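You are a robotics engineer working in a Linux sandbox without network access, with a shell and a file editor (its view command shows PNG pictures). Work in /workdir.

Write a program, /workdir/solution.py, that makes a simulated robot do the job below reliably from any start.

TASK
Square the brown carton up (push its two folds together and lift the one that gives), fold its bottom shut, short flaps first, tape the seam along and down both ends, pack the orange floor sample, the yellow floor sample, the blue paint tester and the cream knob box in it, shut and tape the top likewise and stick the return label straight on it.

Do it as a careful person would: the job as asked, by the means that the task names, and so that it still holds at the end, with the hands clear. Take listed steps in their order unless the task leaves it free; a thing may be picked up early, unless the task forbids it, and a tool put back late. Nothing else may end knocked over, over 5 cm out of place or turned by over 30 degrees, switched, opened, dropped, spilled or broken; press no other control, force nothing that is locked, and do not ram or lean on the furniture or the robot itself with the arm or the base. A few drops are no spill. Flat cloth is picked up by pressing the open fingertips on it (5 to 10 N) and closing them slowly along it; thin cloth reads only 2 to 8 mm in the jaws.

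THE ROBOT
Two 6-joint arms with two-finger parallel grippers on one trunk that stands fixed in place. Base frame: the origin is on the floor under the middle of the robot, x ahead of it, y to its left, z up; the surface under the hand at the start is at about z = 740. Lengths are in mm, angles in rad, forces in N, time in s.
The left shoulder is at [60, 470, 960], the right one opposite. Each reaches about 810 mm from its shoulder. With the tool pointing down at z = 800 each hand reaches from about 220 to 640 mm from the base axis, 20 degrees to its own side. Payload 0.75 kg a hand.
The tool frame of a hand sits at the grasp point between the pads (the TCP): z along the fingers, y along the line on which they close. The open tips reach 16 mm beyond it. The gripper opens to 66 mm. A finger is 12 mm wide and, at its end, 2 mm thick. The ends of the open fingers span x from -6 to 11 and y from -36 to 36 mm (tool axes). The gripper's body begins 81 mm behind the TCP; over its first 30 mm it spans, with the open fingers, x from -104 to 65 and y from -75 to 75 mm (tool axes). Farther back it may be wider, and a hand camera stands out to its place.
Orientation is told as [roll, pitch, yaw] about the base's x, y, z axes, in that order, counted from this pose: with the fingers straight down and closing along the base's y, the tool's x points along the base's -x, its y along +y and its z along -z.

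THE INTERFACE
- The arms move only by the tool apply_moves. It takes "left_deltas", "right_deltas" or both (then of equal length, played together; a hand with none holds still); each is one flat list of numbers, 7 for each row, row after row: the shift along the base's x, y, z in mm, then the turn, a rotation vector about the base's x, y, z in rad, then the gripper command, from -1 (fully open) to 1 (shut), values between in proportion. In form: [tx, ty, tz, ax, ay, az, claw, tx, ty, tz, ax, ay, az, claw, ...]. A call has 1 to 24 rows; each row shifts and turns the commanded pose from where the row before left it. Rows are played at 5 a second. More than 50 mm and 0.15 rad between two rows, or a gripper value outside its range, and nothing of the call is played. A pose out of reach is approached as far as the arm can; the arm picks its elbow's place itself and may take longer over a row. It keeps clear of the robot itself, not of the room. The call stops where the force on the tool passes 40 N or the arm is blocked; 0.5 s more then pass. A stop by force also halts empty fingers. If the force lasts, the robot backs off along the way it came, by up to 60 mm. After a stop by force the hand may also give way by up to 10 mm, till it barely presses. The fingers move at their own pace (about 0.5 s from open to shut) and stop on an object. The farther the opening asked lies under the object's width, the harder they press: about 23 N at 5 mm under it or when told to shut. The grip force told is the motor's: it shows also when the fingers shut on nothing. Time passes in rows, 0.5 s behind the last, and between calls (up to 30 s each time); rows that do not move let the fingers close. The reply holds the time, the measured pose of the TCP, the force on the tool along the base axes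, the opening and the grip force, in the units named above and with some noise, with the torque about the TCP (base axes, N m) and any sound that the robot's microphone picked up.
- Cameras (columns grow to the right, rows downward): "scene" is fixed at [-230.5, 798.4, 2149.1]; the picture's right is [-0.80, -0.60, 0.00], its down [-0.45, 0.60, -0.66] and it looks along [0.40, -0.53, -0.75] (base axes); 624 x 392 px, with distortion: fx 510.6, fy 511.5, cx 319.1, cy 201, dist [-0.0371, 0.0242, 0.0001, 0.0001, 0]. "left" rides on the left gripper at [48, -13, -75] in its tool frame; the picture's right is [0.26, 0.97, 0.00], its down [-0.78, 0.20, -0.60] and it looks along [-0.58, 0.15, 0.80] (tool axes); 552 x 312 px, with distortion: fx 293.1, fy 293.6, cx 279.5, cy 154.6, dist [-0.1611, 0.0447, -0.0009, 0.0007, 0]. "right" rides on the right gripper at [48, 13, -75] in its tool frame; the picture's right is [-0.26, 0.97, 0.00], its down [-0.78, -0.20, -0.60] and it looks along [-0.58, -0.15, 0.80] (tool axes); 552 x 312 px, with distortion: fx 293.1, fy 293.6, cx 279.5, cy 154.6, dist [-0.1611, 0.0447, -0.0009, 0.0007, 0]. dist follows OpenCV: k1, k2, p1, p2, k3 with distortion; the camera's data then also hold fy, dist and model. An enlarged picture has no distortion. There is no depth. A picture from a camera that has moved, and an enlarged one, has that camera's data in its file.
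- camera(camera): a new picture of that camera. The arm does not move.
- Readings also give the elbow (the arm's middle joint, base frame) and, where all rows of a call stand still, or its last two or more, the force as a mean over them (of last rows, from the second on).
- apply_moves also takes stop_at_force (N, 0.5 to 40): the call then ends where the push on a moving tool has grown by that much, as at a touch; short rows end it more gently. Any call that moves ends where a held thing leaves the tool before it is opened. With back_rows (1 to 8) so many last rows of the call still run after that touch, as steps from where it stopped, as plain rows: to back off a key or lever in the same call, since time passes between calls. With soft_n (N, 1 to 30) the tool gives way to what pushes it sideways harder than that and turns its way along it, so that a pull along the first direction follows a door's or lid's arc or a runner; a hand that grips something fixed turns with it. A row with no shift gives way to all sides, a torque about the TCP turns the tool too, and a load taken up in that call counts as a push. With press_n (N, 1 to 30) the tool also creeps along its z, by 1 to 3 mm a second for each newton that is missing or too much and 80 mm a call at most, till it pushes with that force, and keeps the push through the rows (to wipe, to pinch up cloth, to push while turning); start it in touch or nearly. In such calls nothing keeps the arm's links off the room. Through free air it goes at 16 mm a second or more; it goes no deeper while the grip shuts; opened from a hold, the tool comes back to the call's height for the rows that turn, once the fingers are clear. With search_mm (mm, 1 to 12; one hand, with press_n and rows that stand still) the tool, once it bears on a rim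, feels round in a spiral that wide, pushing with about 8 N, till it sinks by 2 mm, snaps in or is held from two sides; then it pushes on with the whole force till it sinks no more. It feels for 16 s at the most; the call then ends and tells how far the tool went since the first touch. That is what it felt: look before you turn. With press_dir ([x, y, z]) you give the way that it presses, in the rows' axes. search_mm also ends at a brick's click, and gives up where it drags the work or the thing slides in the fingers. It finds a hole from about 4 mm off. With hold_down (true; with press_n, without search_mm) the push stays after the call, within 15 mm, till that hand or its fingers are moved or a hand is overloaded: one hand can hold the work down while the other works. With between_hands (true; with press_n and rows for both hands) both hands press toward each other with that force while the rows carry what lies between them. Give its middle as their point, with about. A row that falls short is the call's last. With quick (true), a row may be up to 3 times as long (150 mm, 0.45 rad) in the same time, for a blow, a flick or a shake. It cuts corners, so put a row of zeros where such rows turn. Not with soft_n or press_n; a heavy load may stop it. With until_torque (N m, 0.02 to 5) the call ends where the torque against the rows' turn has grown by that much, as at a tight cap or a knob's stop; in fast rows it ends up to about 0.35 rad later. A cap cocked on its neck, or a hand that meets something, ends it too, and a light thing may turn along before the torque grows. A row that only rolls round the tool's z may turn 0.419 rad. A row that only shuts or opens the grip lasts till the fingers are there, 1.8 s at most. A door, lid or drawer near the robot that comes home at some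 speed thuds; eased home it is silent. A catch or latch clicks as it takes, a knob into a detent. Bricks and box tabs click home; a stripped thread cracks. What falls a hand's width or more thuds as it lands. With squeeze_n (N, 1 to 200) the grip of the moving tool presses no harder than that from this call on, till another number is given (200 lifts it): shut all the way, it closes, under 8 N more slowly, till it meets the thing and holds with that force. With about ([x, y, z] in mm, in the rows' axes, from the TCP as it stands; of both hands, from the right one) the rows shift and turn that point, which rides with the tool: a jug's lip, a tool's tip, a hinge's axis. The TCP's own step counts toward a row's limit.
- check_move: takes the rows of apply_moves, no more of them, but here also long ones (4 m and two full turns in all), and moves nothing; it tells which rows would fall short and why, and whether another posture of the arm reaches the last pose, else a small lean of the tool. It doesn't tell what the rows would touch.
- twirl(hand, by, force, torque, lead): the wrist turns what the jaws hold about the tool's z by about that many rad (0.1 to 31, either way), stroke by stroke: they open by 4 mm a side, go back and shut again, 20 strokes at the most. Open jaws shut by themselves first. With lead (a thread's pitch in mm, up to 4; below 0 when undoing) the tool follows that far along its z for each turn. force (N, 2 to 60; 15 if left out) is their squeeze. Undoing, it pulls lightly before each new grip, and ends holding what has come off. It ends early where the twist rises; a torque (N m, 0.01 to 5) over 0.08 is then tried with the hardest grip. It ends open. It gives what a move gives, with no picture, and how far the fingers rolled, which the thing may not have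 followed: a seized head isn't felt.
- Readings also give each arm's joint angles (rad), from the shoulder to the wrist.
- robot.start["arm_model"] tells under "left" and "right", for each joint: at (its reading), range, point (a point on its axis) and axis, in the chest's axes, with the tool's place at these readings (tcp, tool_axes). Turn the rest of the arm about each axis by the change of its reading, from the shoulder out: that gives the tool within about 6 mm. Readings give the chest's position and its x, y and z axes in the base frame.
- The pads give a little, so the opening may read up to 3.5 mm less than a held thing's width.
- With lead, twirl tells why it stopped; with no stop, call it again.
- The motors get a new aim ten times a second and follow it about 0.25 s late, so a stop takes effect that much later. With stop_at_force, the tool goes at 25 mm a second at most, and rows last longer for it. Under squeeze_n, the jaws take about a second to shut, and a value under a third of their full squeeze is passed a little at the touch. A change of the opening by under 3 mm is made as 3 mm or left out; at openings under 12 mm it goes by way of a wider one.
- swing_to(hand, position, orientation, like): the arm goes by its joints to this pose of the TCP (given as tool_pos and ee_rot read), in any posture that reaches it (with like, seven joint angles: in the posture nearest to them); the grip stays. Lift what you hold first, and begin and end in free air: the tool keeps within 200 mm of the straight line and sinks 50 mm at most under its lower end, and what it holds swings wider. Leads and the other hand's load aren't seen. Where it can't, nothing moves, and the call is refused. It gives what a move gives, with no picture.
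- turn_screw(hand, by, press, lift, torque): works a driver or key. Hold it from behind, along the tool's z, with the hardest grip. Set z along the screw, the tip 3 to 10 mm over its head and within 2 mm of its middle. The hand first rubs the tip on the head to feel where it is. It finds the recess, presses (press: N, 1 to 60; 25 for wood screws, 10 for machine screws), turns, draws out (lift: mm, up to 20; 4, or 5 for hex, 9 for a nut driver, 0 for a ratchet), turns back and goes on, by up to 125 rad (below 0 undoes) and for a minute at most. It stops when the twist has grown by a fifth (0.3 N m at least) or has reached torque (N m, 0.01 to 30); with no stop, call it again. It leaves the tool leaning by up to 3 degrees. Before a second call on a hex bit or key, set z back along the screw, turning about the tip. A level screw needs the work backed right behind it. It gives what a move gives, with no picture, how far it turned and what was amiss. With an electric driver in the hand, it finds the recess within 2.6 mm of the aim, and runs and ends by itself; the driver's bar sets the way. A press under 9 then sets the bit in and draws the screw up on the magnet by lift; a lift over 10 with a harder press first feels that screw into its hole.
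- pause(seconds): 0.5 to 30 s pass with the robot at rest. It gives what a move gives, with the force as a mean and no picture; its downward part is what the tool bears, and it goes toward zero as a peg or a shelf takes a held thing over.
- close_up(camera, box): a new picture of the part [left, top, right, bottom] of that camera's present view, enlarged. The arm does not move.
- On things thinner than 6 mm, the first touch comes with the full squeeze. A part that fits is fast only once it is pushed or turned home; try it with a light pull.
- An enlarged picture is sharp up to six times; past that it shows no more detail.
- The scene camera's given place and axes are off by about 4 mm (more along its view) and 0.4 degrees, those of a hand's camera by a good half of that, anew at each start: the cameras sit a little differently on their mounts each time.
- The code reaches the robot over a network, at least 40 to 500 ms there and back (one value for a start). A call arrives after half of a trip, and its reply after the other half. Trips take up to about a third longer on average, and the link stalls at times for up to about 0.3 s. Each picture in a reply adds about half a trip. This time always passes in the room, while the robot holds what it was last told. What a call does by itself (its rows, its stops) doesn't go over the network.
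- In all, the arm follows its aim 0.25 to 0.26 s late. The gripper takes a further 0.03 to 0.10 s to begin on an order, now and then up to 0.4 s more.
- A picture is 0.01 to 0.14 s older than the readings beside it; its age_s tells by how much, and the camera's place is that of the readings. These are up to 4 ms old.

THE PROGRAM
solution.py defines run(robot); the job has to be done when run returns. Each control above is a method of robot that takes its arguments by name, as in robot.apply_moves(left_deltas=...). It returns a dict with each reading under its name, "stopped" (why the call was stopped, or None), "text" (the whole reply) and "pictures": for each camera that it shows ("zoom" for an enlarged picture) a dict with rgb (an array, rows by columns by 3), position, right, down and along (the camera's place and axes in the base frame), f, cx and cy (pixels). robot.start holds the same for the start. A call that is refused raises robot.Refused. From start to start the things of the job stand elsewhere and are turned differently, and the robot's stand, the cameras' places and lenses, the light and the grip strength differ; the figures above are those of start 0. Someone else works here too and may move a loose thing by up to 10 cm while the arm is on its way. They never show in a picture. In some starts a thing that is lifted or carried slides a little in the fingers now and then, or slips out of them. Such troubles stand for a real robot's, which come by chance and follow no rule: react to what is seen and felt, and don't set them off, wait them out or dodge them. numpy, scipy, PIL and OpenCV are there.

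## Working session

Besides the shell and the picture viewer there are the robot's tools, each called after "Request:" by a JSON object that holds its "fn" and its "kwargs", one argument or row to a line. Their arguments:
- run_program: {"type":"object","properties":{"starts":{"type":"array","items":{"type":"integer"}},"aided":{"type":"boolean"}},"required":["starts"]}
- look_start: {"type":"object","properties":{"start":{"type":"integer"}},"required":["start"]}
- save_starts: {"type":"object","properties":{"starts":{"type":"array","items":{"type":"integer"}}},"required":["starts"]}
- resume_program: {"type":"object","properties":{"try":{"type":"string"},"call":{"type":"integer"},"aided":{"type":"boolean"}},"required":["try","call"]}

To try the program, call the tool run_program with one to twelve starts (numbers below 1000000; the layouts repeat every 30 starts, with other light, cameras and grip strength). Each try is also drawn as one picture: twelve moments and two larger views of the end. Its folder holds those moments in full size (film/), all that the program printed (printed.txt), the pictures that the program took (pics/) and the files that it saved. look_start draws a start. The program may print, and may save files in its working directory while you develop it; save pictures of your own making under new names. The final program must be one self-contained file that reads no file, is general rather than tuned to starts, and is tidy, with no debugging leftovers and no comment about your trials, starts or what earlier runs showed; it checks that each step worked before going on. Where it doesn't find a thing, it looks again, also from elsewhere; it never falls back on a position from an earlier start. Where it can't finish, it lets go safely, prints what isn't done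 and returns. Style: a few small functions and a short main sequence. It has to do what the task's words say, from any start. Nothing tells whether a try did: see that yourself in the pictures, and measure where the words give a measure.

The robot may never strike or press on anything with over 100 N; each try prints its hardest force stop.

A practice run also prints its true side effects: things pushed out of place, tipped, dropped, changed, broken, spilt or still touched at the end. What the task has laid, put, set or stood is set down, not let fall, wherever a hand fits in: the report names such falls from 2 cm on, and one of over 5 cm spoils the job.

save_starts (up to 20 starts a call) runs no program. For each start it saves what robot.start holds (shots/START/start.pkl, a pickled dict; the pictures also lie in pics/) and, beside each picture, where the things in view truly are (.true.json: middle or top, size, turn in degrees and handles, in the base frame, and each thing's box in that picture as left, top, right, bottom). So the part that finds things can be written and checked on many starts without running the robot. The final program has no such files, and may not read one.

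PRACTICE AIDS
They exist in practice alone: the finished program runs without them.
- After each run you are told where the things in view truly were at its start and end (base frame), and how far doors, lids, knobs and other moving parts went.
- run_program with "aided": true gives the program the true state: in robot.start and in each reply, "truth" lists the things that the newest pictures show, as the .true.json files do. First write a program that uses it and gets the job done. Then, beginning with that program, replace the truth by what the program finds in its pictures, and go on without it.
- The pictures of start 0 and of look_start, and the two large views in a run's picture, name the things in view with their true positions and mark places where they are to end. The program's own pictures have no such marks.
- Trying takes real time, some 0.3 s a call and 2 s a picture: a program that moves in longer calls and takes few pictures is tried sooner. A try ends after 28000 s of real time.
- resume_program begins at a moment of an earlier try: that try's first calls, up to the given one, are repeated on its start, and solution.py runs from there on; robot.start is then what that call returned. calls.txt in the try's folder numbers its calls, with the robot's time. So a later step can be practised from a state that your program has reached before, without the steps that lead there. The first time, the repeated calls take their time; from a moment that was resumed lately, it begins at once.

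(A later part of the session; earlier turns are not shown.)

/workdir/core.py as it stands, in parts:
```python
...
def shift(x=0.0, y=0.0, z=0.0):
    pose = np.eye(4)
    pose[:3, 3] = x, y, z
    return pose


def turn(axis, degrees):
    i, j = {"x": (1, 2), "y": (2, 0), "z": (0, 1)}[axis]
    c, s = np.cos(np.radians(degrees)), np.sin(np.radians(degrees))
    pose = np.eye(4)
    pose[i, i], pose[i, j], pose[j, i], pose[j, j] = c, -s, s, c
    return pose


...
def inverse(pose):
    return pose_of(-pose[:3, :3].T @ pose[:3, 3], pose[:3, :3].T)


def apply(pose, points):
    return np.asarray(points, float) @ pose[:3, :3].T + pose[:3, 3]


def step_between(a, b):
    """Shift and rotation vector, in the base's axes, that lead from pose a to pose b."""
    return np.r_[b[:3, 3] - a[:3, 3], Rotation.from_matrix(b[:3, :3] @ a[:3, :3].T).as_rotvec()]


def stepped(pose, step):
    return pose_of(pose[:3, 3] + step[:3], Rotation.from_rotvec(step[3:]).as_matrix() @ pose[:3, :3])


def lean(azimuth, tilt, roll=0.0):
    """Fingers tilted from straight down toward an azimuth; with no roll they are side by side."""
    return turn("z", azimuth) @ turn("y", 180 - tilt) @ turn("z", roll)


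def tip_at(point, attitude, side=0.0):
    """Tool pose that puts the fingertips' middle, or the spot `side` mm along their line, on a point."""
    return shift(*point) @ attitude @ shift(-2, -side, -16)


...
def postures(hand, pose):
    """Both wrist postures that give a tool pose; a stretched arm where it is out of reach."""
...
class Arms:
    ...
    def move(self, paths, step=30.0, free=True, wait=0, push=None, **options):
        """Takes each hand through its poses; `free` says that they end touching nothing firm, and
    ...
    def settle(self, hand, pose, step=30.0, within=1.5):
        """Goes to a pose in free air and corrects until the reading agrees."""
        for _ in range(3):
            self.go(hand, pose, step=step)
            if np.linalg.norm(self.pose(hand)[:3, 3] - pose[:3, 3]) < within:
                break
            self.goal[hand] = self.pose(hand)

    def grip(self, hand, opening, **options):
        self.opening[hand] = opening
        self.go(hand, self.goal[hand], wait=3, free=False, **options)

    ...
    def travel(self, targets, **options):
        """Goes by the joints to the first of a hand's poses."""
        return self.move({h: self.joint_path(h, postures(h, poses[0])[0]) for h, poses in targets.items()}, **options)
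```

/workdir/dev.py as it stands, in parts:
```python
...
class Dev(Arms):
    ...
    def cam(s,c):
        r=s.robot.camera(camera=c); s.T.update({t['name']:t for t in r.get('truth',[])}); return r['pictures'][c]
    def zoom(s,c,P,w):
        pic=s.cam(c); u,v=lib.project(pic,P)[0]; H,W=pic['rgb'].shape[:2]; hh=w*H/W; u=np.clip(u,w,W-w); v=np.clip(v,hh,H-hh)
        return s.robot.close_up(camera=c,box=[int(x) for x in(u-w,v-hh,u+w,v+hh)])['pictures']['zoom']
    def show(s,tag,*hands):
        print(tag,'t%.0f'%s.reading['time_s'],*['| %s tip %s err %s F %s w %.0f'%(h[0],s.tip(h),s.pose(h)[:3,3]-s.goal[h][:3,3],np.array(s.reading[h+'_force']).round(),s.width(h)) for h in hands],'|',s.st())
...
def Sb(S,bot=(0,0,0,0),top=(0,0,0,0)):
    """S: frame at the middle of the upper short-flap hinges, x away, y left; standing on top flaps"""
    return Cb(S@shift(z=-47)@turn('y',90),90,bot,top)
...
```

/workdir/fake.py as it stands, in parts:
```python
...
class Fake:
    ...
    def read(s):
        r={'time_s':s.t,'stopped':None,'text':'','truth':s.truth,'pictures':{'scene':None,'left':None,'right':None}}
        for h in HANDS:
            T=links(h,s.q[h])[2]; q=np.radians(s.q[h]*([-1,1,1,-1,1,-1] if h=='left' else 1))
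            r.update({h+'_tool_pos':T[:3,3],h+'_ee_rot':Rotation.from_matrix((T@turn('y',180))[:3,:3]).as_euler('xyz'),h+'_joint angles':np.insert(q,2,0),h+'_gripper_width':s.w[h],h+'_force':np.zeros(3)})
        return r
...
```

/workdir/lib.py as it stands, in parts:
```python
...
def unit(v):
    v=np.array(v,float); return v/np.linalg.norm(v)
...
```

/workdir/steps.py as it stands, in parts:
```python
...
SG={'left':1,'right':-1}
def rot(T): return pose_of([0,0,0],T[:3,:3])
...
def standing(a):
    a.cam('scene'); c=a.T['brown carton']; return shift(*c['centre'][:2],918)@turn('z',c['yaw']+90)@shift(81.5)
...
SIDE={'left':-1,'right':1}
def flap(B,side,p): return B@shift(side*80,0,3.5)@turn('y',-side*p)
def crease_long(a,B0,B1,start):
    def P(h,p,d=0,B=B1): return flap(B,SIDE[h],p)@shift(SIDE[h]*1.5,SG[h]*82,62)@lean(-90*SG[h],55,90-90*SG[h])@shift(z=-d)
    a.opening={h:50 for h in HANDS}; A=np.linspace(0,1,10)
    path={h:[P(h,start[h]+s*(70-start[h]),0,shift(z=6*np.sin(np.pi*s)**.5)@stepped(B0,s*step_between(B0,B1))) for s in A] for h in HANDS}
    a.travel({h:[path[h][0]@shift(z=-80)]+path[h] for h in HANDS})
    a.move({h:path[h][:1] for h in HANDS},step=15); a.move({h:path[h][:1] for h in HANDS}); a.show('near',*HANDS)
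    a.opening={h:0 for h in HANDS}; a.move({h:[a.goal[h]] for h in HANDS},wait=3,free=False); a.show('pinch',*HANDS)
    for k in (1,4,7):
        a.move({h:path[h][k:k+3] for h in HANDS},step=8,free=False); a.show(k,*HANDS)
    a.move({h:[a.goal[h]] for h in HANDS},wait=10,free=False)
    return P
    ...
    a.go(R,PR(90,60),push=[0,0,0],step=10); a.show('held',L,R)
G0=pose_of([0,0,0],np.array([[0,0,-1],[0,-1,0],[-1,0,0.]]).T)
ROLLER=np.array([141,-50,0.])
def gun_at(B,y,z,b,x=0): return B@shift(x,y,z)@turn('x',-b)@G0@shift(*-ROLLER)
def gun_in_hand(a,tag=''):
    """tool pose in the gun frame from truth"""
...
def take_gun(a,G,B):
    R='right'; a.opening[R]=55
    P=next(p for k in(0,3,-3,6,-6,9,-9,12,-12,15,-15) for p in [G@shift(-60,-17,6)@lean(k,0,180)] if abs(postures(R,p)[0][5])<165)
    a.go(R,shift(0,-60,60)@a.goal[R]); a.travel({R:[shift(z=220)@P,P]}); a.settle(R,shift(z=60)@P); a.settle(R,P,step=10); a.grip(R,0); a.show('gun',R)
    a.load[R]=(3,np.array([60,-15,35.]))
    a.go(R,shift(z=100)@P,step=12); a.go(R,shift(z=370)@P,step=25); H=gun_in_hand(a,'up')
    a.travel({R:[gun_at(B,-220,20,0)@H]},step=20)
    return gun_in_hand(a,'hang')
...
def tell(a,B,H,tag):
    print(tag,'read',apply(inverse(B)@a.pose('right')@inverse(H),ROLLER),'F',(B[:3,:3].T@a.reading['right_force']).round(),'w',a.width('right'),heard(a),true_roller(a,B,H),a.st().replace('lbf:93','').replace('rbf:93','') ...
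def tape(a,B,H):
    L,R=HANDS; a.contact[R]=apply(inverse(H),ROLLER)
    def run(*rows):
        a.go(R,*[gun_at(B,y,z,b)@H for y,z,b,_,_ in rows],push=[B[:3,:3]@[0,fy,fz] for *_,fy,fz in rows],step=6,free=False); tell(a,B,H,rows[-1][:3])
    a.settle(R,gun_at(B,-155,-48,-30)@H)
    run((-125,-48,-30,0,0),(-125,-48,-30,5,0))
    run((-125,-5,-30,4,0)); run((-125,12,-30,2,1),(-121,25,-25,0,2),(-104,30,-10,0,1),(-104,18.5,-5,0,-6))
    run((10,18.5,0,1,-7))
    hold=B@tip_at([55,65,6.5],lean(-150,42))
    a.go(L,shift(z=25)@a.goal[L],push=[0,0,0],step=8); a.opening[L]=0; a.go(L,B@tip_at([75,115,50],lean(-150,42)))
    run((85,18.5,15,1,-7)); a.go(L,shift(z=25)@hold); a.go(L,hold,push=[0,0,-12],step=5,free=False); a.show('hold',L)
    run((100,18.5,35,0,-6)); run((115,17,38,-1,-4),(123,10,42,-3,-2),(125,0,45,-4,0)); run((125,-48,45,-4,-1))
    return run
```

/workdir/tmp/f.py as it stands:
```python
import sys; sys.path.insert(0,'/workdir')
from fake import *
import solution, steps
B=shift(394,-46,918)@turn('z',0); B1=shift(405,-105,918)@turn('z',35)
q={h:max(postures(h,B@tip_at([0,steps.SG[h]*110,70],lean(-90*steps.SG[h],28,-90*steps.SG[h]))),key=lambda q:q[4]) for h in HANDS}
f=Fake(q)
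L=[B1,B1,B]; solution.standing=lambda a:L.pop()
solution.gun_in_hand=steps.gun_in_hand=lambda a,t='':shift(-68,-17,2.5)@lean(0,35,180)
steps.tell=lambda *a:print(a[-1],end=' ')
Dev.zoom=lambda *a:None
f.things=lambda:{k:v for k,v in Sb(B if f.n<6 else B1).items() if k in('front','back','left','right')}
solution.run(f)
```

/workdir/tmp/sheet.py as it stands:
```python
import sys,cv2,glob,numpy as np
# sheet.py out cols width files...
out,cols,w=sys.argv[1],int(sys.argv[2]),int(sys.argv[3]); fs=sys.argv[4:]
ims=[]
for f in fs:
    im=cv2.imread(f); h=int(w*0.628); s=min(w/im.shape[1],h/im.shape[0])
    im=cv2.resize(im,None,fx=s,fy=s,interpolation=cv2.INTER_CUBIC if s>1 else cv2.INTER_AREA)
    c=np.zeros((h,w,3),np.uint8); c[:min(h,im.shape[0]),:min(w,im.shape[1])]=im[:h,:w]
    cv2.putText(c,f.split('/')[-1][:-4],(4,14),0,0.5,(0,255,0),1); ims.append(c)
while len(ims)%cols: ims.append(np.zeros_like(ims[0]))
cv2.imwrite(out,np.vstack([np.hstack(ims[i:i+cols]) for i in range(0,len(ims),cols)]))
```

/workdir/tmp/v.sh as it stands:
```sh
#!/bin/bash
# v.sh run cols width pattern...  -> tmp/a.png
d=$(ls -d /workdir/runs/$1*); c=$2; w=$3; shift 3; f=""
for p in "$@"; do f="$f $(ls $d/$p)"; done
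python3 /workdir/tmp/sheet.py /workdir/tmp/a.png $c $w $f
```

```bash
cd /workdir; head -14 runs/059_start20/printed.txt | cut -c1-230; sed -n 92,122p runs/059_start20/calls.txt | tr '\n' ';'
```

```text
near t195 | l tip [313.2  23.7 972.8] err [ 1.1 -0.3  0.1] F [-2.  3. -1.] w 50 | r tip [ 505.8 -113.5  964. ] err [-1.   0.2 -0.7] F [-3. -0.  0.] w 50 | [312.0, -46.0, 871.0] -90.0 90  bbf:-36 lbf:94 lw:88 rbf:94 rw:88
pinch t197 | l tip [312.   23.  973.7] err [ 0. -1.  1.] F [-5.  4.  0.] w 2 | r tip [ 506.5 -114.1  967.3] err [-0.3 -0.3  2.6] F [-9. -2.  1.] w 2 | [313.0, -46.0, 872.0] -90.0 90  bbf:-35 fbf:1 lbf:94 lw:88 rbf:94 rw:88
1 t198 | l tip [320.6 -11.6 976.1] err [-3.2 -1.4  1.5] F [-4.  4. -0.] w 2 | r tip [ 497.  -114.8  975.5] err [ 2.9 -2.4 -5.9] F [12.  4. -2.] w 2 | [318.0, -83.0, 878.0] -78.0 92  fbf:18 lbf:94 lw:88 rbf:94 rw:88
4 t200 | l tip [328.6 -42.6 964.6] err [-5.9 -3.1  1.5] F [ 0. -2.  3.] w 2 | r tip [ 482.  -124.8  967.5] err [ 2.7 -2.5 -5.1] F [10.  4. -4.] w 2 | [327.0, -121.0, 878.0] -64.0 92  bbf:35 btf:2 fbf:42 lbf:94 lw:88 rbf:94 rw:88
7 t202 | l tip [339.9 -68.  943.6] err [-1.1 -0.1  3.4] F [-2.  5.  8.] w 2 | r tip [ 479.9 -140.4  954.7] err [ 4.3 -4.3 12.9] F [-5. -3. 12.] w 5 | [341.0, -149.0, 878.0] -56.0 89  bbf:56 fbf:75 ftf:4 lbf:94 lw:89 rbf:94 rw:89
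R off t210 | l tip [336.7 -69.  938.8] err [-4.2 -1.1 -1.2] F [-1.  1.  2.] w 2 | r tip [ 506.5 -178.7  989.7] err [ 2.5 -2.5 -2.8] F [ 1.  1. -3.] w 24 | [341.0, -153.0, 872.0] -56.0 90  bbf:25 fbf:68 ftf:1 lbf:93 lw:88 rbf:93
R near t222 | l tip [350.7 -61.5 938.1] err [ 9.3  6.4 -1.9] F [2. 3. 3.] w 2 | r tip [ 491.7  -95.9 1001.4] err [ 9.1 -9.4 20.8] F [-6. -8. 12.] w 0 | [357.0, -146.0, 872.0] -54.0 91  bbf:20 btf:9 fbf:68 ftf:1 lbf:93 lw:89 rbf:93
62 t225 | l tip [346.7 -64.1 938.6] err [ 5.4  3.8 -1.4] F [0. 0. 5.] w 3 | r tip [ 452.2 -105.8  946. ] err [-1.6  1.2 -8.2] F [ 7.  0. 12.] w 0 | [365.0, -147.0, 871.0] -47.0 90  bbf:54 btf:4 fbf:67 ftf:3 lbf:93 lw:90 rbf:93
L off t229 | l tip [314.1 -28.2 988.9] err [ 1.  -1.1 -0.8] F [ 3. -5. -2.] w 24 | r tip [ 445.4 -102.4  942.8] err [ -8.2   4.6 -11.4] F [ 1. -0.  5.] w 0 | [353.0, -155.0, 871.0] -48.0 90  bbf:21 btf:2 fbf:48 ftf:3 lbf:93 lw:90 
90 t231 | l tip [313.5 -27.9 987.9] err [ 0.4 -0.8 -1.8] F [ 3. -5. -2.] w 24 | r tip [ 444.1 -105.   926.3] err [-1.6  7.6 -1.6] F [ 5.  4. 21.] w 0 | [341.0, -168.0, 871.0] -46.0 90  bbf:21 btf:2 fbf:64 ftf:5 lbf:93 lw:90 rbf:93
L near t234 | l tip [352.9 -84.8 978.8] err [-1.   0.1  0.2] F [ 0. -2.  2.] w 66 | r tip [ 444.  -105.5  925.8] err [-1.7  7.1 -2.1] F [ 4.  2. 24.] w 0 | [341.0, -169.0, 871.0] -46.0 90  bbf:21 btf:2 fbf:64 ftf:5 lbf:93 lw:90 rb
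!! t238 stopped in row 14 (left hand): the force on the tool passed its limit at 48 N (the readings are from after the stop); the commanded pose is now the measured one []
90 t238 | l tip [345.1 -92.5 973.3] err [0. 0. 0.] F [-1.  2.  1.] w 66 | r tip [ 444.9 -105.5  925.7] err [-0.8  7.  -2.2] F [1. 1. 3.] w 0 | [342.0, -168.0, 871.0] -46.0 90  bbf:25 btf:2 fbf:64 ftf:5 lbf:93 lw:89 rbf:93
!! t240 stopped in row 6 (left hand): the force on the tool passed its limit at 40 N (the readings are from after the stop); the commanded pose is now the measured one []
92 182.8 s camera;93 184.2 s apply_moves;94 189.6 s apply_moves;95 192.6 s apply_moves;96 194.5 s apply_moves;97 195.2 s apply_moves;98 196.7 s apply_moves;99 198.5 s apply_moves;100 200.3 s apply_moves;101 202.1 s apply_moves;102 204.9 s apply_moves;103 204.9 s camera;104 206.7 s apply_moves;105 209.1 s apply_moves;106 210.1 s apply_moves;107 212.5 s apply_moves;108 217.9 s apply_moves;109 220.8 s apply_moves;110 222.3 s apply_moves;111 224.7 s apply_moves;112 226.7 s apply_moves;113 228.2 s apply_moves;114 229.2 s apply_moves;115 231.0 s apply_moves;116 231.9 s apply_moves;117 234.5 s apply_moves;118 238.1 s apply_moves;119 240.1 s apply_moves;120 242.1 s apply_moves;121 243.2 s apply_moves;122 248.6 s apply_moves;
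```

```bash
cd /workdir; python3 - <<'E'
s=open('/workdir/steps.py').read()
i=s.index('def crease_long'); j=s.index('G0=pose_of')
s=s[:i]+'''def corner(B,h,p,d=0): return flap(B,SIDE[h],p)@shift(SIDE[h]*1.5,SG[h]*84,60)@lean(-90*SG[h],55,90-90*SG[h])@shift(z=-d)
def crease_long(a,B0,B1,start):
    L,R=HANDS; a.opening={h:50 for h in HANDS}; A=np.linspace(0,1,10); end={L:66,R:40}
    path={h:[corner(shift(z=6*np.sin(np.pi*s)**.5)@stepped(B0,s*step_between(B0,B1)),h,start[h]+s*(end[h]-start[h])) for s in A] for h in HANDS}
    a.travel({h:[path[h][0]@shift(z=-80)]+path[h] for h in HANDS})
    a.move({h:path[h][:1] for h in HANDS},step=15); a.move({h:path[h][:1] for h in HANDS}); a.show('near',*HANDS)
    a.opening={h:0 for h in HANDS}; a.move({h:[a.goal[h]] for h in HANDS},wait=3,free=False); a.show('pinch',*HANDS)
    a.move({h:path[h][1:] for h in HANDS},step=8,free=False,wait=10); a.show('near in',*HANDS)
    a.move({L:[corner(B1,L,p) for p in (52,42,34)],R:[corner(B1,R,p) for p in (44,55,66)]},step=8,free=False); a.show('far in',*HANDS)
    a.grip(L,24); a.go(L,corner(B1,L,34,60)); a.show('L off',L,R)
def shut_long(a,B,B1):
    L,R=HANDS
    def PL(p,off=0): return tip_at(apply(flap(B,-1,p),[-3-off,45,np.interp(p,(40,90),(52,47))]),rot(B)@lean(-90,45),-33)@shift(-np.interp(p,(20,90),(0,6)))
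    a.opening[L]=66; a.contact[L]=np.array([2,-33,16.])
    a.go(L,shift(z=60)@a.goal[L],shift(z=70)@PL(10,6),PL(10,6)); a.show('L near',L,R)
    part=(20,30,40,50,60,68); a.go(L,*[PL(p) for p in part],push=[B[:3,:3]@[np.interp(p,(20,60),(0,2)),0,-np.interp(p,(20,70),(0,5))] for p in part],step=6,free=False); a.show(part[-1],L,R)
    a.contact[L]=np.array([2,0,16.]); a.opening[R]=14
    off=shift(*flap(B1,1,66)[:3,0]*6); a.go(R,off@corner(B1,R,66),wait=3,free=False); a.go(R,off@corner(B1,R,66,60),step=12); a.show('R off',L,R)
    a.go(L,PL(80),PL(90),push=[[0,0,-9],[0,0,-14]],step=5,free=False); a.show('held',L,R)
'''+s[j:]
open('/workdir/steps.py','w').write(s)
E
cat > solution.py <<'E'
import sys
sys.path.insert(0,'/workdir')
from steps import *
def run(robot):
    a=Dev(robot)
    B0=standing(a); a.move({h:[shift(0,SG[h]*70,70)@a.goal[h]] for h in HANDS}); B1=shift(408,-104,918)@turn('z',39)
    crease_long(a,B0,B1,{'left':0,'right':-36}); B=standing(a); shut_long(a,B,B1)
    if a.T['brown carton front bottom flap']['now']<88 or a.T['brown carton back bottom flap']['now']<88: return
    H=a.mem['H']=take_gun(a,shift(452,-318,769)@turn('z',5),B); B=a.mem['B']=standing(a); print(B)
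    run=tape(a,B,H); a.cam('left'); a.zoom('scene',apply(B,[0,110,0]),60)
E
sed -i "s/^f=Fake(q)/f=Fake(q,truth=[{'name':'brown carton %s bottom flap'%n,'now':90} for n in('front','back')])/" tmp/f.py; python3 tmp/f.py | grep -v "16[34].\]"
```

```text
near | pinch |    call 6 {'left-room': (5, 'f+1_3', 'left')}
   call 7 {'left-room': (5, 'f+1_3', 'left')}
near in | far in | L off | L near | 68 | R off |    call 15 {'left-room': (3, 'f+1_4', 'left')}
[[   0.8   -0.6    0.   405. ]
 [   0.6    0.8    0.  -105. ]
 [   0.     0.     1.   918. ]
 [   0.     0.     0.     1. ]]
(-125, -48, -30) (-125, -5, -30) (-104, 18.5, -5) (10, 18.5, 0) (85, 18.5, 15)    call 40 {'left-room': (-12, 'f+1_2', 'back')}
hold | (100, 18.5, 35) (125, 0, 45) (125, -48, 45) 
```

Request:
{"fn": "resume_program", "kwargs": {
  "try": "051_start20",
  "call": 91,
  "aided": true
}}

```text
start 20: the program ran to its end; ended at 291 s after 61 calls; force stops 0; side effects: sample carton back bottom is still touched; tape gun is still touched; picture: runs/060_start20/film.png
truly, at the start (base frame, mm): brown carton middle [428.0, 70.0, 742.0], turned -90.0 degrees; orange floor sample middle [304.0, 298.0, 750.0], turned 29.0 degrees; brown carton inside top [383.0, 70.0, 823.0], turned -90.0 degrees; yellow floor sample middle [416.0, 275.0, 750.0], turned -92.0 degrees; blue paint tester middle [637.0, 248.0, 760.0], turned 18.0 degrees; cream knob box middle [484.0, 366.0, 759.0], turned -83.0 degrees; return label middle [648.0, -200.0, 815.0], turned -90.0 degrees; brown carton back bottom flap middle [337.0, -90.0, 751.0], turned to 0.0 degrees (shut 90.0, open 0.0); brown carton front bottom flap middle [337.0, 70.0, 742.0], turned to 0.0 degrees (shut 90.0, open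 0.0); brown carton back wall middle [428.0, -90.0, 751.0], turned to 178.0 degrees (shut 90.0, open 0.0); brown carton left bottom flap middle [341.0, 100.0, 748.0], turned to 0.0 degrees (shut 90.0, open 0.0); brown carton left wall middle [428.0, 100.0, 748.0], turned to 2.0 degrees (shut 90.0, open 0.0); brown carton left top flap middle [515.0, 100.0, 748.0], turned to 0.0 degrees (shut 90.0, open 0.0); brown carton back top flap middle [519.0, -90.0, 751.0], turned to 0.0 degrees (shut 90.0, open 0.0); brown carton front top flap middle [519.0, 70.0, 742.0], turned to 0.0 degrees (shut 90.0, open 0.0); red tape gun middle [452.0, -318.0, 769.0], turned 5.0 degrees
truly, at the end (base frame, mm): brown carton middle [341.0, -157.0, 871.0], turned -53.0 degrees; orange floor sample middle [304.0, 298.0, 750.0], turned 29.0 degrees; yellow floor sample middle [416.0, 275.0, 750.0], turned -92.0 degrees; blue paint tester middle [637.0, 248.0, 760.0], turned 18.0 degrees; cream knob box middle [484.0, 366.0, 759.0], turned -83.0 degrees; return label middle [648.0, -200.0, 815.0], turned -90.0 degrees; brown carton left bottom flap middle [364.0, -53.0, 916.0], turned to 93.4 degrees (shut 90.0, open 0.0); brown carton back bottom flap middle [442.0, -86.0, 922.0], turned to 90.4 degrees (shut 90.0, open 0.0); red tape gun middle [315.0, 37.0, 1043.0], turned -51.0 degrees; brown carton back wall middle [475.0, -62.0, 871.0], turned to 92.0 degrees (shut 90.0, open 0.0); brown carton left wall middle [340.0, -20.0, 871.0], turned to 88.0 degrees (shut 90.0, open 0.0); brown carton front bottom flap middle [374.0, -132.0, 922.0], turned to 90.2 degrees (shut 90.0, open 0.0); brown carton left top flap middle [340.0, -20.0, 784.0], turned to -0.2 degrees (shut 90.0,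 open 0.0); brown carton back top flap middle [474.0, -63.0, 780.0], turned to 1.8 degrees (shut 90.0, open 0.0); label feeder middle [674.0, -200.0, 777.0], turned -90.0 degrees; carton leaflet middle [827.0, 110.0, 873.0], turned -90.0 degrees
truly, parts that move: brown carton back bottom flap turns from 90 (shut) to 0 (open) degrees: 0 at the start, -36.4 to 90.4 on the way, 90.4 at the end; brown carton front bottom flap turns from 90 (shut) to 0 (open) degrees: 0 at the start, 0 to 90.4 on the way, 90.2 at the end; brown carton back wall turns from 90 (shut) to 0 (open) degrees: 178 at the start, 91.7 to 178 on the way, 92 at the end; brown carton left bottom flap turns from 90 (shut) to 0 (open) degrees: 0 at the start, 0 to 93.6 on the way, 93.4 at the end; brown carton left wall turns from 90 (shut) to 0 (open) degrees: 2 at the start, 2 to 88.3 on the way, 88 at the end; brown carton left top flap turns from 90 (shut) to 0 (open) degrees: 0 at the start, -0.2 to 0 on the way, -0.2 at the end; brown carton back top flap turns from 90 (shut) to 0 (open) degrees: 0 at the start, 0 to 2.9 on the way, 1.8 at the end; brown carton front top flap turns from 90 (shut) to 0 (open) degrees: 0 at the start, -0.5 to 1.1 on the way, 0.2 at the end
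 | r tip [ 477.9 -141.2  941.1] err [ 0.7 -3.6 -3.3] F [2. 2. 1.] w 2 | [342.0, -157.0, 871.0] -52.0 90  bbf:67 btf:2 fbf:64 lbf:94 lw:88 rbf:94
R off t217 | l tip [382.7 -72.9 946.7] err [5.3 2.3 1.1] F [-1. -1.  9.] w 66 | r tip [ 485.9 -196.9  955.3] err [ 0.4 -2.8 -8.5] F [ 8.  1. -2.] w 14 | [342.0, -156.0, 871.0] -53.0 90  bbf:70 btf:3 fbf:74 lbf:94 lw:88 rbf:94
held t219 | l tip [382.8 -72.1 930.3] err [2.7 2.6 1.5] F [-0. -1. 20.] w 66 | r tip [ 485.5 -197.   955.5] err [-0.  -2.9 -8.3] F [ 7.  1. -2.] w 14 | [342.0, -156.0, 871.0] -53.0 90  bbf:90 btf:2 fbf:90 lbf:94 lw:88 rbf:94
gun t236 | r tip [ 396.4 -339.2  759.8] err [0.7 0.8 0.8] F [4. 1. 1.] w 22 | [342.0, -156.0, 871.0] -53.0 90  bbf:90 btf:2 fbf:90 lbf:94 lw:88 rbf:94
up gun droop 36 tcp in gun [-66.6 -16.4   3.2] dy -18 roller [ 568.1 -355.2 1022. ]
hang gun droop 37 tcp in gun [-70.5 -17.5   3.8] dy -18 roller [ 536.6 -283.5  933.3]
[[   0.8   -0.6    0.   407.1]
 [   0.6    0.8    0.  -107. ]
 [   0.     0.     1.   918. ]
 [   0.     0.     0.     1. ]]
(-125, -48, -30) read [   2.9 -123.2  -50.1] F [ 5. -7. -5.] w 21.8  true [   2.2 -128.   -55.2] beta -28 [342.0, -156.0, 871.0] -53.0 90  bbf:90 btf:2 fbf:90  lw:88 
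(-125, -5, -30) read [   2.5 -121.5  -10.4] F [ 1. -3. -8.] w 21.8  true [   1.  -129.5  -18. ] beta -27 [342.0, -156.0, 871.0] -53.0 90  bbf:90 btf:2 fbf:90  lw:88
(-104, 18.5, -5) read [   1.8 -109.8   19.5] F [ 5. -3.  6.] w 21.7  true [  -1.8 -114.8   17.8] beta -3 [342.0, -156.0, 871.0] -53.0 90  bbf:90 btf:2 fbf:90  lw:88
(10, 18.5, 0) read [ 0.9  9.3 18.6] F [-4. -3.  2.] w 21.7 heard: rip, rip, rip true [ 1.2  1.8 17.6] beta 2 [342.0, -156.0, 871.0] -53.0 90  bbf:90 btf:2 fbf:90  lw:88
(85, 18.5, 15) read [-1.8 85.2 15.9] F [-4. -3.  0.] w 21.7 heard: rip, rip, rip true [-1.4 76.2 17.5] beta 17 [341.0, -156.0, 871.0] -53.0 90  bbf:90 btf:2 fbf:90  lw:88
hold t281 | l tip [413.7 -19.6 925. ] err [1.7 2.2 0.7] F [-2.  3. 22.] w 0 | [341.0, -156.0, 871.0] -53.0 90  bbf:90 btf:2 fbf:90 lbf:93 lw:88
(100, 18.5, 35) read [-3.4 96.6 13.2] F [-5. -7. -2.] w 21.7  true [-4.  87.9 18.4] beta 38 [341.0, -157.0, 871.0] -53.0 90  bbf:90 btf:2 fbf:90  lw:88
(125, 0, 45) read [  8.5 100.6  11.9] F [-7. -9. -6.] w 21.7 heard: rip true [ 8.  94.7 18.1] beta 50 [341.0, -157.0, 871.0] -53.0 90  bbf:90 btf:2 fbf:90  lw:88
(125, -48, 45) read [14.2 84.9 -8.5] F [3. 5. 9.] w 23.3 heard: rip, rip true [16.5 65.1 18.8] beta 64 [341.0, -157.0, 871.0] -53.0 90  bbf:90 btf:2 fbf:90  lw:88
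```

```bash
cd /workdir; grep -n "" runs/060_start20/calls.txt | sed -n 108,135p | cut -d: -f2 | tr '\n' ';'
python3 - <<'E'
s=open('/workdir/steps.py').read()
i=s.index('def tape(')
s=s[:i]+'''def runner(a,B,H):
    R='right'; a.contact[R]=apply(inverse(H),ROLLER)
    def run(*rows,**k):
        a.go(R,*[gun_at(B,y,z,b)@H for y,z,b,_,_ in rows],push=[B[:3,:3]@[0,fy,fz] for *_,fy,fz in rows],step=6,free=False,**k); tell(a,B,H,rows[-1][:3])
    return run
def tape(a,B,H):
    L,R=HANDS; run=runner(a,B,H)
    a.settle(R,gun_at(B,-155,-46,-45)@H)
    run((-125,-46,-45,0,0),(-125,-46,-45,8,0),wait=3)
    run((-125,0,-45,7,0)); run((-125,14,-45,3,1),(-121,28,-35,0,2),(-100,32,-10,0,1),(-100,18.5,-5,0,-7))
    run((15,18.5,0,1,-7))
    hold=B@tip_at([55,65,6.5],lean(-150,42))
    a.go(L,shift(z=25)@a.goal[L],push=[0,0,0],step=8); a.opening[L]=0; a.go(L,B@tip_at([75,115,50],lean(-150,42)))
    run((85,18.5,10,1,-7)); a.go(L,shift(z=25)@hold); a.go(L,hold,push=[0,0,-12],step=5,free=False); a.show('hold',L)
    run((115,18.5,20,2,-5)); run((135,18,35,2,-1),(145,10,45,1,0),(140,-5,45,0,0)); run((125,-5,48,-7,0)); run((125,-48,55,-7,-1))
    return run
def put_gun(a,G):
    R='right'; H=a.mem['H']; droop=np.degrees(np.arctan2(H[0,2],-H[2,2]))
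    P=next(p for k in(0,3,-3,6,-6,9,-9,12,-12,15,-15) for p in [G@shift(*H[:3,3])@lean(k,0,180)] if abs(postures(R,p)[0][5])<165)
    a.travel({R:[shift(z=370)@P]},step=20); r=153-H[0,3]; d=-P[:3,0]*-1
    a.go(R,*[shift(*(d*r*(1-np.cos(t))))@shift(z=r*np.sin(t))@P for t in np.radians([droop+8,droop])],step=20)
    a.load[R]=(0,np.zeros(3))
    a.go(R,*[shift(*(d*r*(1-np.cos(t))))@shift(z=r*np.sin(t))@P for t in np.radians([25,15,8,0])],step=10,free=False); a.show('gun down',R)
    a.grip(R,50); a.go(R,shift(z=120)@P); a.cam('right'); print(a.T['red tape gun'])
'''
open('/workdir/steps.py','w').write(s)
E
cat > solution.py <<'E'
import sys
sys.path.insert(0,'/workdir')
from steps import *
def run(robot):
    a=Dev(robot); H=a.mem['H']=gun_in_hand(a); B=a.mem['B']=standing(a)
    run=tape(a,B,H); a.cam('left'); a.zoom('scene',apply(B,[0,110,0]),60)
    run((125,-50,35,-5,0)); run((127,-50,20,-5,0)); run((132,-50,5,-5,0)); run((135,-60,5,-3,-2)); run((170,-50,15,0,0)); run((200,30,15,0,0));  a.zoom('scene',apply(B,[0,110,0]),60)
E
```

```text
108 217.4 s apply_moves;109 219.1 s apply_moves;110 220.3 s apply_moves;111 225.7 s apply_moves;112 228.7 s apply_moves;113 230.4 s apply_moves;114 231.2 s apply_moves;115 233.2 s apply_moves;116 233.9 s apply_moves;117 234.7 s apply_moves;118 236.1 s apply_moves;119 239.0 s apply_moves;120 241.7 s apply_moves;121 241.8 s camera;122 247.2 s apply_moves;123 249.3 s apply_moves;124 249.3 s camera;125 249.4 s camera;126 251.0 s apply_moves;127 251.8 s apply_moves;128 252.6 s apply_moves;129 254.7 s apply_moves;130 254.8 s camera;131 257.0 s apply_moves;132 257.1 s camera;133 262.5 s apply_moves;134 263.4 s apply_moves;135 263.5 s camera;
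```

Request:
{"fn": "resume_program", "kwargs": {
  "try": "060_start20",
  "call": 125,
  "aided": true
}}

```text
start 20: the program ran to its end; ended at 314 s after 46 calls; force stops 0; side effects: sample carton back bottom is still touched; tape gun is still touched; picture: runs/061_start20/film.png
truly, at the start (base frame, mm): brown carton middle [428.0, 70.0, 742.0], turned -90.0 degrees; orange floor sample middle [304.0, 298.0, 750.0], turned 29.0 degrees; brown carton inside top [383.0, 70.0, 823.0], turned -90.0 degrees; yellow floor sample middle [416.0, 275.0, 750.0], turned -92.0 degrees; blue paint tester middle [637.0, 248.0, 760.0], turned 18.0 degrees; cream knob box middle [484.0, 366.0, 759.0], turned -83.0 degrees; return label middle [648.0, -200.0, 815.0], turned -90.0 degrees; brown carton back bottom flap middle [337.0, -90.0, 751.0], turned to 0.0 degrees (shut 90.0, open 0.0); brown carton front bottom flap middle [337.0, 70.0, 742.0], turned to 0.0 degrees (shut 90.0, open 0.0); brown carton back wall middle [428.0, -90.0, 751.0], turned to 178.0 degrees (shut 90.0, open 0.0); brown carton left bottom flap middle [341.0, 100.0, 748.0], turned to 0.0 degrees (shut 90.0, open 0.0); brown carton left wall middle [428.0, 100.0, 748.0], turned to 2.0 degrees (shut 90.0, open 0.0); brown carton left top flap middle [515.0, 100.0, 748.0], turned to 0.0 degrees (shut 90.0, open 0.0); brown carton back top flap middle [519.0, -90.0, 751.0], turned to 0.0 degrees (shut 90.0, open 0.0); brown carton front top flap middle [519.0, 70.0, 742.0], turned to 0.0 degrees (shut 90.0, open 0.0); red tape gun middle [452.0, -318.0, 769.0], turned 5.0 degrees
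truly, at the end (base frame, mm): orange floor sample middle [304.0, 298.0, 750.0], turned 29.0 degrees; yellow floor sample middle [416.0, 275.0, 750.0], turned -92.0 degrees; blue paint tester middle [637.0, 248.0, 760.0], turned 18.0 degrees; cream knob box middle [484.0, 366.0, 759.0], turned -83.0 degrees; return label middle [648.0, -200.0, 815.0], turned -90.0 degrees; brown carton left bottom flap middle [364.0, -54.0, 916.0], turned to 93.4 degrees (shut 90.0, open 0.0); brown carton back bottom flap middle [443.0, -87.0, 922.0], turned to 90.4 degrees (shut 90.0, open 0.0); red tape gun middle [299.0, 44.0, 1096.0], turned -56.0 degrees; brown carton back wall middle [475.0, -62.0, 871.0], turned to 92.0 degrees (shut 90.0, open 0.0); brown carton left wall middle [341.0, -21.0, 871.0], turned to 88.0 degrees (shut 90.0, open 0.0); brown carton front bottom flap middle [374.0, -133.0, 922.0], turned to 90.4 degrees (shut 90.0, open 0.0); brown carton left top flap middle [341.0, -21.0, 784.0], turned to -0.2 degrees (shut 90.0, open 0.0); brown carton back top flap middle [474.0, -63.0, 780.0], turned to 1.8 degrees (shut 90.0, open 0.0); label feeder middle [674.0, -200.0, 777.0], turned -90.0 degrees; carton leaflet middle [827.0, 110.0, 873.0], turned -90.0 degrees
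truly, parts that move: brown carton back bottom flap turns from 90 (shut) to 0 (open) degrees: 0 at the start, -36.4 to 90.4 on the way, 90.4 at the end; brown carton front bottom flap turns from 90 (shut) to 0 (open) degrees: 0 at the start, 0 to 90.4 on the way, 90.4 at the end; brown carton back wall turns from 90 (shut) to 0 (open) degrees: 178 at the start, 91.7 to 178 on the way, 92 at the end; brown carton left bottom flap turns from 90 (shut) to 0 (open) degrees: 0 at the start, 0 to 93.6 on the way, 93.4 at the end; brown carton left wall turns from 90 (shut) to 0 (open) degrees: 2 at the start, 2 to 88.3 on the way, 88 at the end; brown carton left top flap turns from 90 (shut) to 0 (open) degrees: 0 at the start, -0.2 to 0 on the way, -0.2 at the end; brown carton back top flap turns from 90 (shut) to 0 (open) degrees: 0 at the start, 0 to 2.9 on the way, 1.8 at the end; brown carton front top flap turns from 90 (shut) to 0 (open) degrees: 0 at the start, -0.2 to 1.1 on the way, 0.3 at the end
, -46, -45) read [   0.2 -122.7  -47.8] F [  4. -10.  -6.] w 21.8  true [   1.5 -129.6  -57.7] beta -41 [342.0, -156.0, 871.0] -53.0 90  bbf:90 btf:2 fbf:90  lw:88 
(-125, 0, -45) read [  -0.  -119.6   -5. ] F [ 1. -5. -8.] w 22.3 heard: rip true [   1.5 -128.9  -18.9] beta -40 [342.0, -156.0, 871.0] -53.0 90  bbf:90 btf:2 fbf:90  lw:88
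(-100, 18.5, -5) read [  -2.5 -105.1   19.5] F [ 5. -4.  7.] w 21.7 heard: rip true [   0.8 -108.2   17.4] beta -4 [342.0, -156.0, 871.0] -53.0 90  bbf:90 btf:2 fbf:90  lw:88
(15, 18.5, 0) read [-2.4 12.7 18.3] F [-4. -3.  2.] w 21.7 heard: rip, rip, rip true [ 0.9  6.  17.6] beta 2 [342.0, -156.0, 871.0] -53.0 90  bbf:90 btf:2 fbf:90  lw:88
(85, 18.5, 10) read [-3.4 83.9 16.7] F [-4. -4.  1.] w 21.7 heard: rip, rip, rip true [ 2.3 77.5 17.8] beta 12 [341.0, -156.0, 871.0] -53.0 90  bbf:90 btf:2 fbf:90  lw:88
hold t284 | l tip [413.3 -20.  924.8] err [1.3 1.8 0.5] F [ 1.  0. 24.] w 0 | [341.0, -157.0, 871.0] -53.0 90  bbf:90 btf:2 fbf:90 lbf:93 lw:88
(115, 18.5, 20) read [-11.2 130.7   3.1] F [-5. -5. -8.] w 21.7 heard: rip true [ -8.3 125.1   6.5] beta 20 [341.0, -157.0, 871.0] -53.0 90  bbf:90 btf:2 fbf:90  lw:88
(140, -5, 45) read [  2.2 138.3  -9.3] F [ 8. 11. -3.] w 21.7  true [  5.5 131.6  -3.6] beta 48 [341.0, -157.0, 871.0] -53.0 90  bbf:90 btf:2 fbf:90  lw:88
(125, -5, 48) read [  6.9 114.1  -4.7] F [ 8. 14. -4.] w 22.7 heard: rip true [  4.5 122.4 -12. ] beta 46 [341.0, -157.0, 871.0] -53.0 90  bbf:90 btf:2 fbf:90  lw:88
(125, -48, 55) read [  4.  110.5 -44.3] F [-3. -2. -3.] w 23.2 heard: rip true [  2.2 122.8 -56.1] beta 51 [341.0, -157.0, 871.0] -53.0 90  bbf:90 btf:2 fbf:90  lw:88
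(125, -50, 35) read [  5.1 113.  -45.9] F [ 6. 12. -0.] w 23.2  true [  0.8 128.  -52.5] beta 33 None None None  bbf:90 btf:2 fbf:90  lw:88
(127, -50, 20) read [  6.5 123.6 -40.6] F [ 6. 11.  2.] w 23.2  true [ -1.  141.2 -43.4] beta 16 None None None  bbf:90 btf:2 fbf:90  lw:88
(132, -50, 5) read [  8.8 131.8 -32.8] F [3. 9. 6.] w 23.3  true [  0.9 150.7 -29.6] beta -0 None None None  bbf:90 btf:2 fbf:90  lw:88
(135, -60, 5) read [  8.2 143.1 -38.1] F [ 3.  7. 14.] w 23.3  true [ -2.8 162.9 -33.9] beta -1 None None None  bbf:90 btf:2 fbf:90  lw:88
(170, -50, 15) read [  0.4 165.5 -49.2] F [-5. -6. -6.] w 22.3  true [  0.1 170.  -48.9] beta 14 None None None  bbf:90 btf:2 fbf:90  lw:88
(200, 30, 15) read [  3.  195.7  29. ] F [-7. -7. -8.] w 22.2 heard: snap true [  2.8 199.6  29.1] beta 14 None None None  bbf:90 btf:2 fbf:90  lw:88
```

```bash
cd /workdir; head -2 runs/061_start20/printed.txt | cut -c1-200; tail -22 runs/061_start20/calls.txt | tr '\n' ';'; tmp/v.sh 061 2 620 'pics/*zoom.png' 'film/08*' 'film/11*'
```

```text
 gun droop 33 tcp in gun [-68.1 -17.9   4.4] dy -19 roller [ 525.  -292.5  936.2]
(-125, -46, -45) read [   0.2 -122.7  -47.8] F [  4. -10.  -6.] w 21.8  true [   1.5 -129.6  -57.7] beta -41 [342.0, -156.0, 871.0] -53.0 90  bbf:90 btf:2 fbf:90  lw:88 
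150 293.4 s camera;151 294.6 s apply_moves;152 294.6 s camera;153 297.4 s apply_moves;154 297.5 s camera;155 297.6 s camera;156 297.6 s camera;157 297.7 s close_up;158 300.9 s apply_moves;159 301.0 s camera;160 303.4 s apply_moves;161 303.5 s camera;162 305.9 s apply_moves;163 305.9 s camera;164 306.9 s apply_moves;165 307.0 s camera;166 310.2 s apply_moves;167 310.2 s camera;168 313.8 s apply_moves;169 313.9 s camera;170 314.0 s camera;171 314.1 s close_up;
```

View /workdir/tmp/a.png

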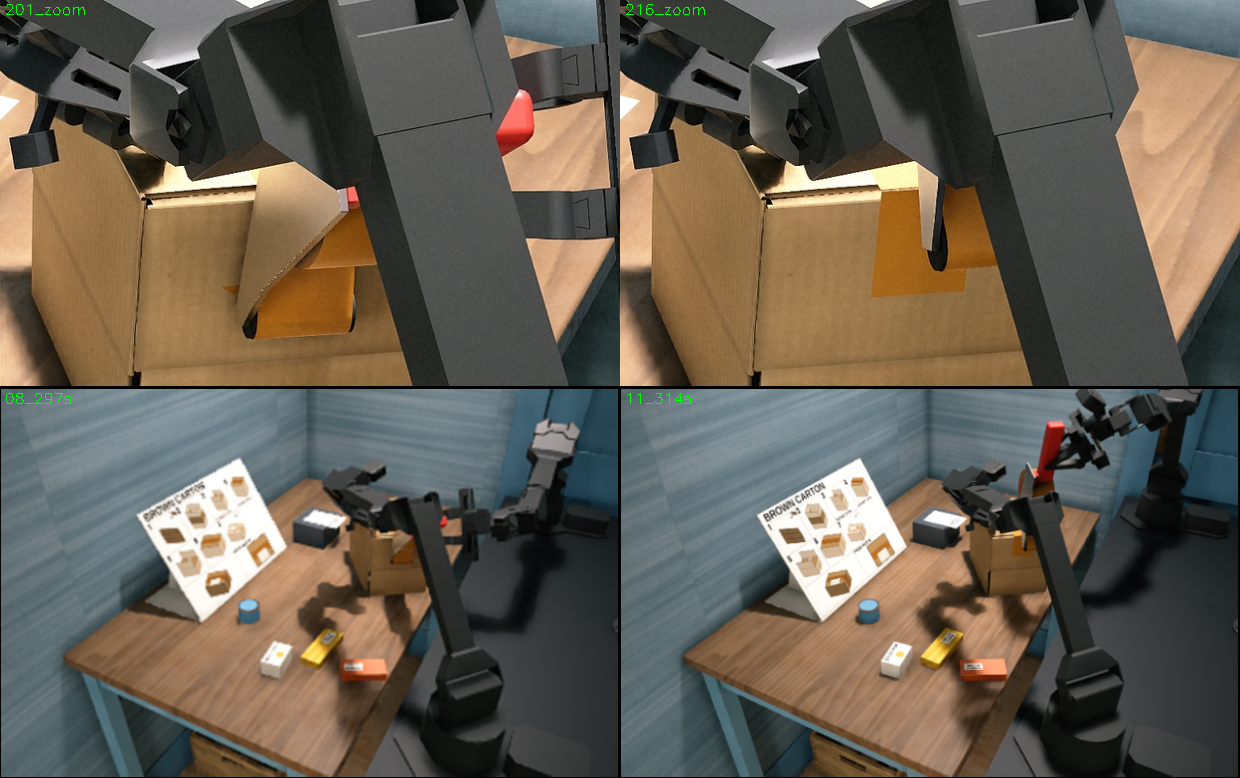

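```bash
cd /workdir
cat >> steps.py <<'E'
def look(a,h,target,att,dist=230):
    p,Rc=lib.CAM[h]; d=lib.unit(Rc@[0,-0.25,1]); T=att.copy(); T[:3,3]=np.array(target)-att[:3,:3]@(p+dist*d); return T
def lay_down(a,B,end):
    """B: standing frame; end: centre frame when lying"""
    C0=B@shift(z=-47); d=end[:3,3]-C0[:3,3]; yaw0=np.degrees(np.arctan2(C0[1,0],C0[0,0])); yaw1=np.degrees(np.arctan2(end[1,0],end[0,0]))
    def Cs(s):
        t=np.pi/2*s; low=max(83*np.sin(t)+131*np.cos(t),0); p=C0[:3,3]+s*d; p[2]=740+low+(0 if s in(0,1) else 14)
        return shift(*p)@turn('z',yaw0+s*(yaw1-yaw0))@turn('y',90*s)
    def H(h,s,off=0): return Cs(s)@shift(-20,SG[h]*(113+off),5)@turn('y',-50)@tip_at([0,0,0],lean(-90*SG[h],50,180))@shift(-6)
    S=np.linspace(0,1,10); a.opening={h:0 for h in HANDS}
    a.travel({h:[shift(z=120)@H(h,0,40)] for h in HANDS}); a.move({h:[H(h,0,40),H(h,0,15)] for h in HANDS}); a.show('near',*HANDS)
    def F(h,s): return Cs(s)[:3,:3]@[0,-SG[h]*9,0]
    for h in HANDS: a.contact[h]=np.array([8,0,16.])
    a.move({h:[H(h,0)] for h in HANDS},step=4,free=False); a.move({h:[H(h,0)] for h in HANDS},push={h:F(h,0) for h in HANDS},free=False,wait=2); a.show('squeeze',*HANDS)
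    for part in (S[1:4],S[4:7],S[7:]):
        a.move({h:[H(h,s) for s in part] for h in HANDS},push={h:[F(h,s) for s in part] for h in HANDS},step=10,free=False); a.show(part[-1],*HANDS)
    a.move({h:[shift(z=-5)@H(h,1)] for h in HANDS},step=3,free=False)
    a.move({h:[H(h,1,5),H(h,1,40),shift(z=120)@H(h,1,40)] for h in HANDS},push={h:[0,0,0] for h in HANDS},step=15); a.show('free',*HANDS)
    for h in HANDS: a.contact[h]=np.array([2,0,16.])
E
cat > solution.py <<'E'
import sys
sys.path.insert(0,'/workdir')
from steps import *
def run(robot):
    a=Dev(robot); L,R=HANDS; H=a.mem['H']; B=a.mem['B']
    a.go(L,shift(z=25)@a.goal[L],push=[0,0,0],step=8); a.go(L,shift(-20,120,40)@a.goal[L])
    a.go(R,gun_at(B,150,55,0)@H,gun_at(B,-220,55,0)@H); put_gun(a,shift(452,-318,769)@turn('z',5))
    a.travel({R:[look(a,R,apply(B,[0,-113,-20]),rot(B)@lean(80,30),260)]}); a.cam(R)
    B=standing(a); a.walls=True; lay_down(a,B,shift(467,-40,823)); a.cam('scene')
E
cat > tmp/f.py <<'E'
import sys; sys.path.insert(0,'/workdir')
from fake import *
import solution, steps
B=shift(407,-107,918)@turn('z',37); H=shift(-68,-17,2.5)@lean(0,35,180)
q={'left':postures('left',B@tip_at([55,65,6],lean(-150,42)))[0],'right':postures('right',steps.gun_at(B,200,30,15)@H)[0]}
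f=Fake(q,truth=[{'name':'red tape gun'}])
o=Dev.__init__
def init(s,r): o(s,r); s.mem['H']=H; s.mem['B']=B
Dev.__init__=init
solution.standing=lambda a:B
Dev.zoom=lambda *a:None
f.things=lambda:{k:v for k,v in Sb(B,(90,)*4).items()} if f.n<21 else {}
solution.run(f)
E
python3 tmp/f.py| grep -v "16[34].\]"
```

```text
   call 6 {'right': (1, '[  19.   13.   97.    0.   70. -166.]')}
   call 7 {'right': (2, '[  20.   13.  107.    0.   60. -165.]')}
{'name': 'red tape gun'}
   call 10 {'right': (6, '[  21.    9.  112.    2.   60. -161.]')}
near |    call 15 {'right-room': (-15, 'f+1_2', 'right'), 'left-room': (4, 'f+1_2', 'left')}
squeeze |    call 16 {'left-room': (7, 'f+1_2', 'left'), 'right-room': (-15, 'f-1_2', 'right')}
0.3333333333333333 |    call 17 {'right-room': (-17, 'f+1_2', 'back_b')}
0.6666666666666666 |    call 18 {'right-room': (-21, 'f+1_3', 'right_b')}
1.0 |    call 19 {'right-room': (-16, 'f+1_4', 'right')}
   call 20 {'right-room': (-18, 'f-1_4', 'right')}
free | 
```

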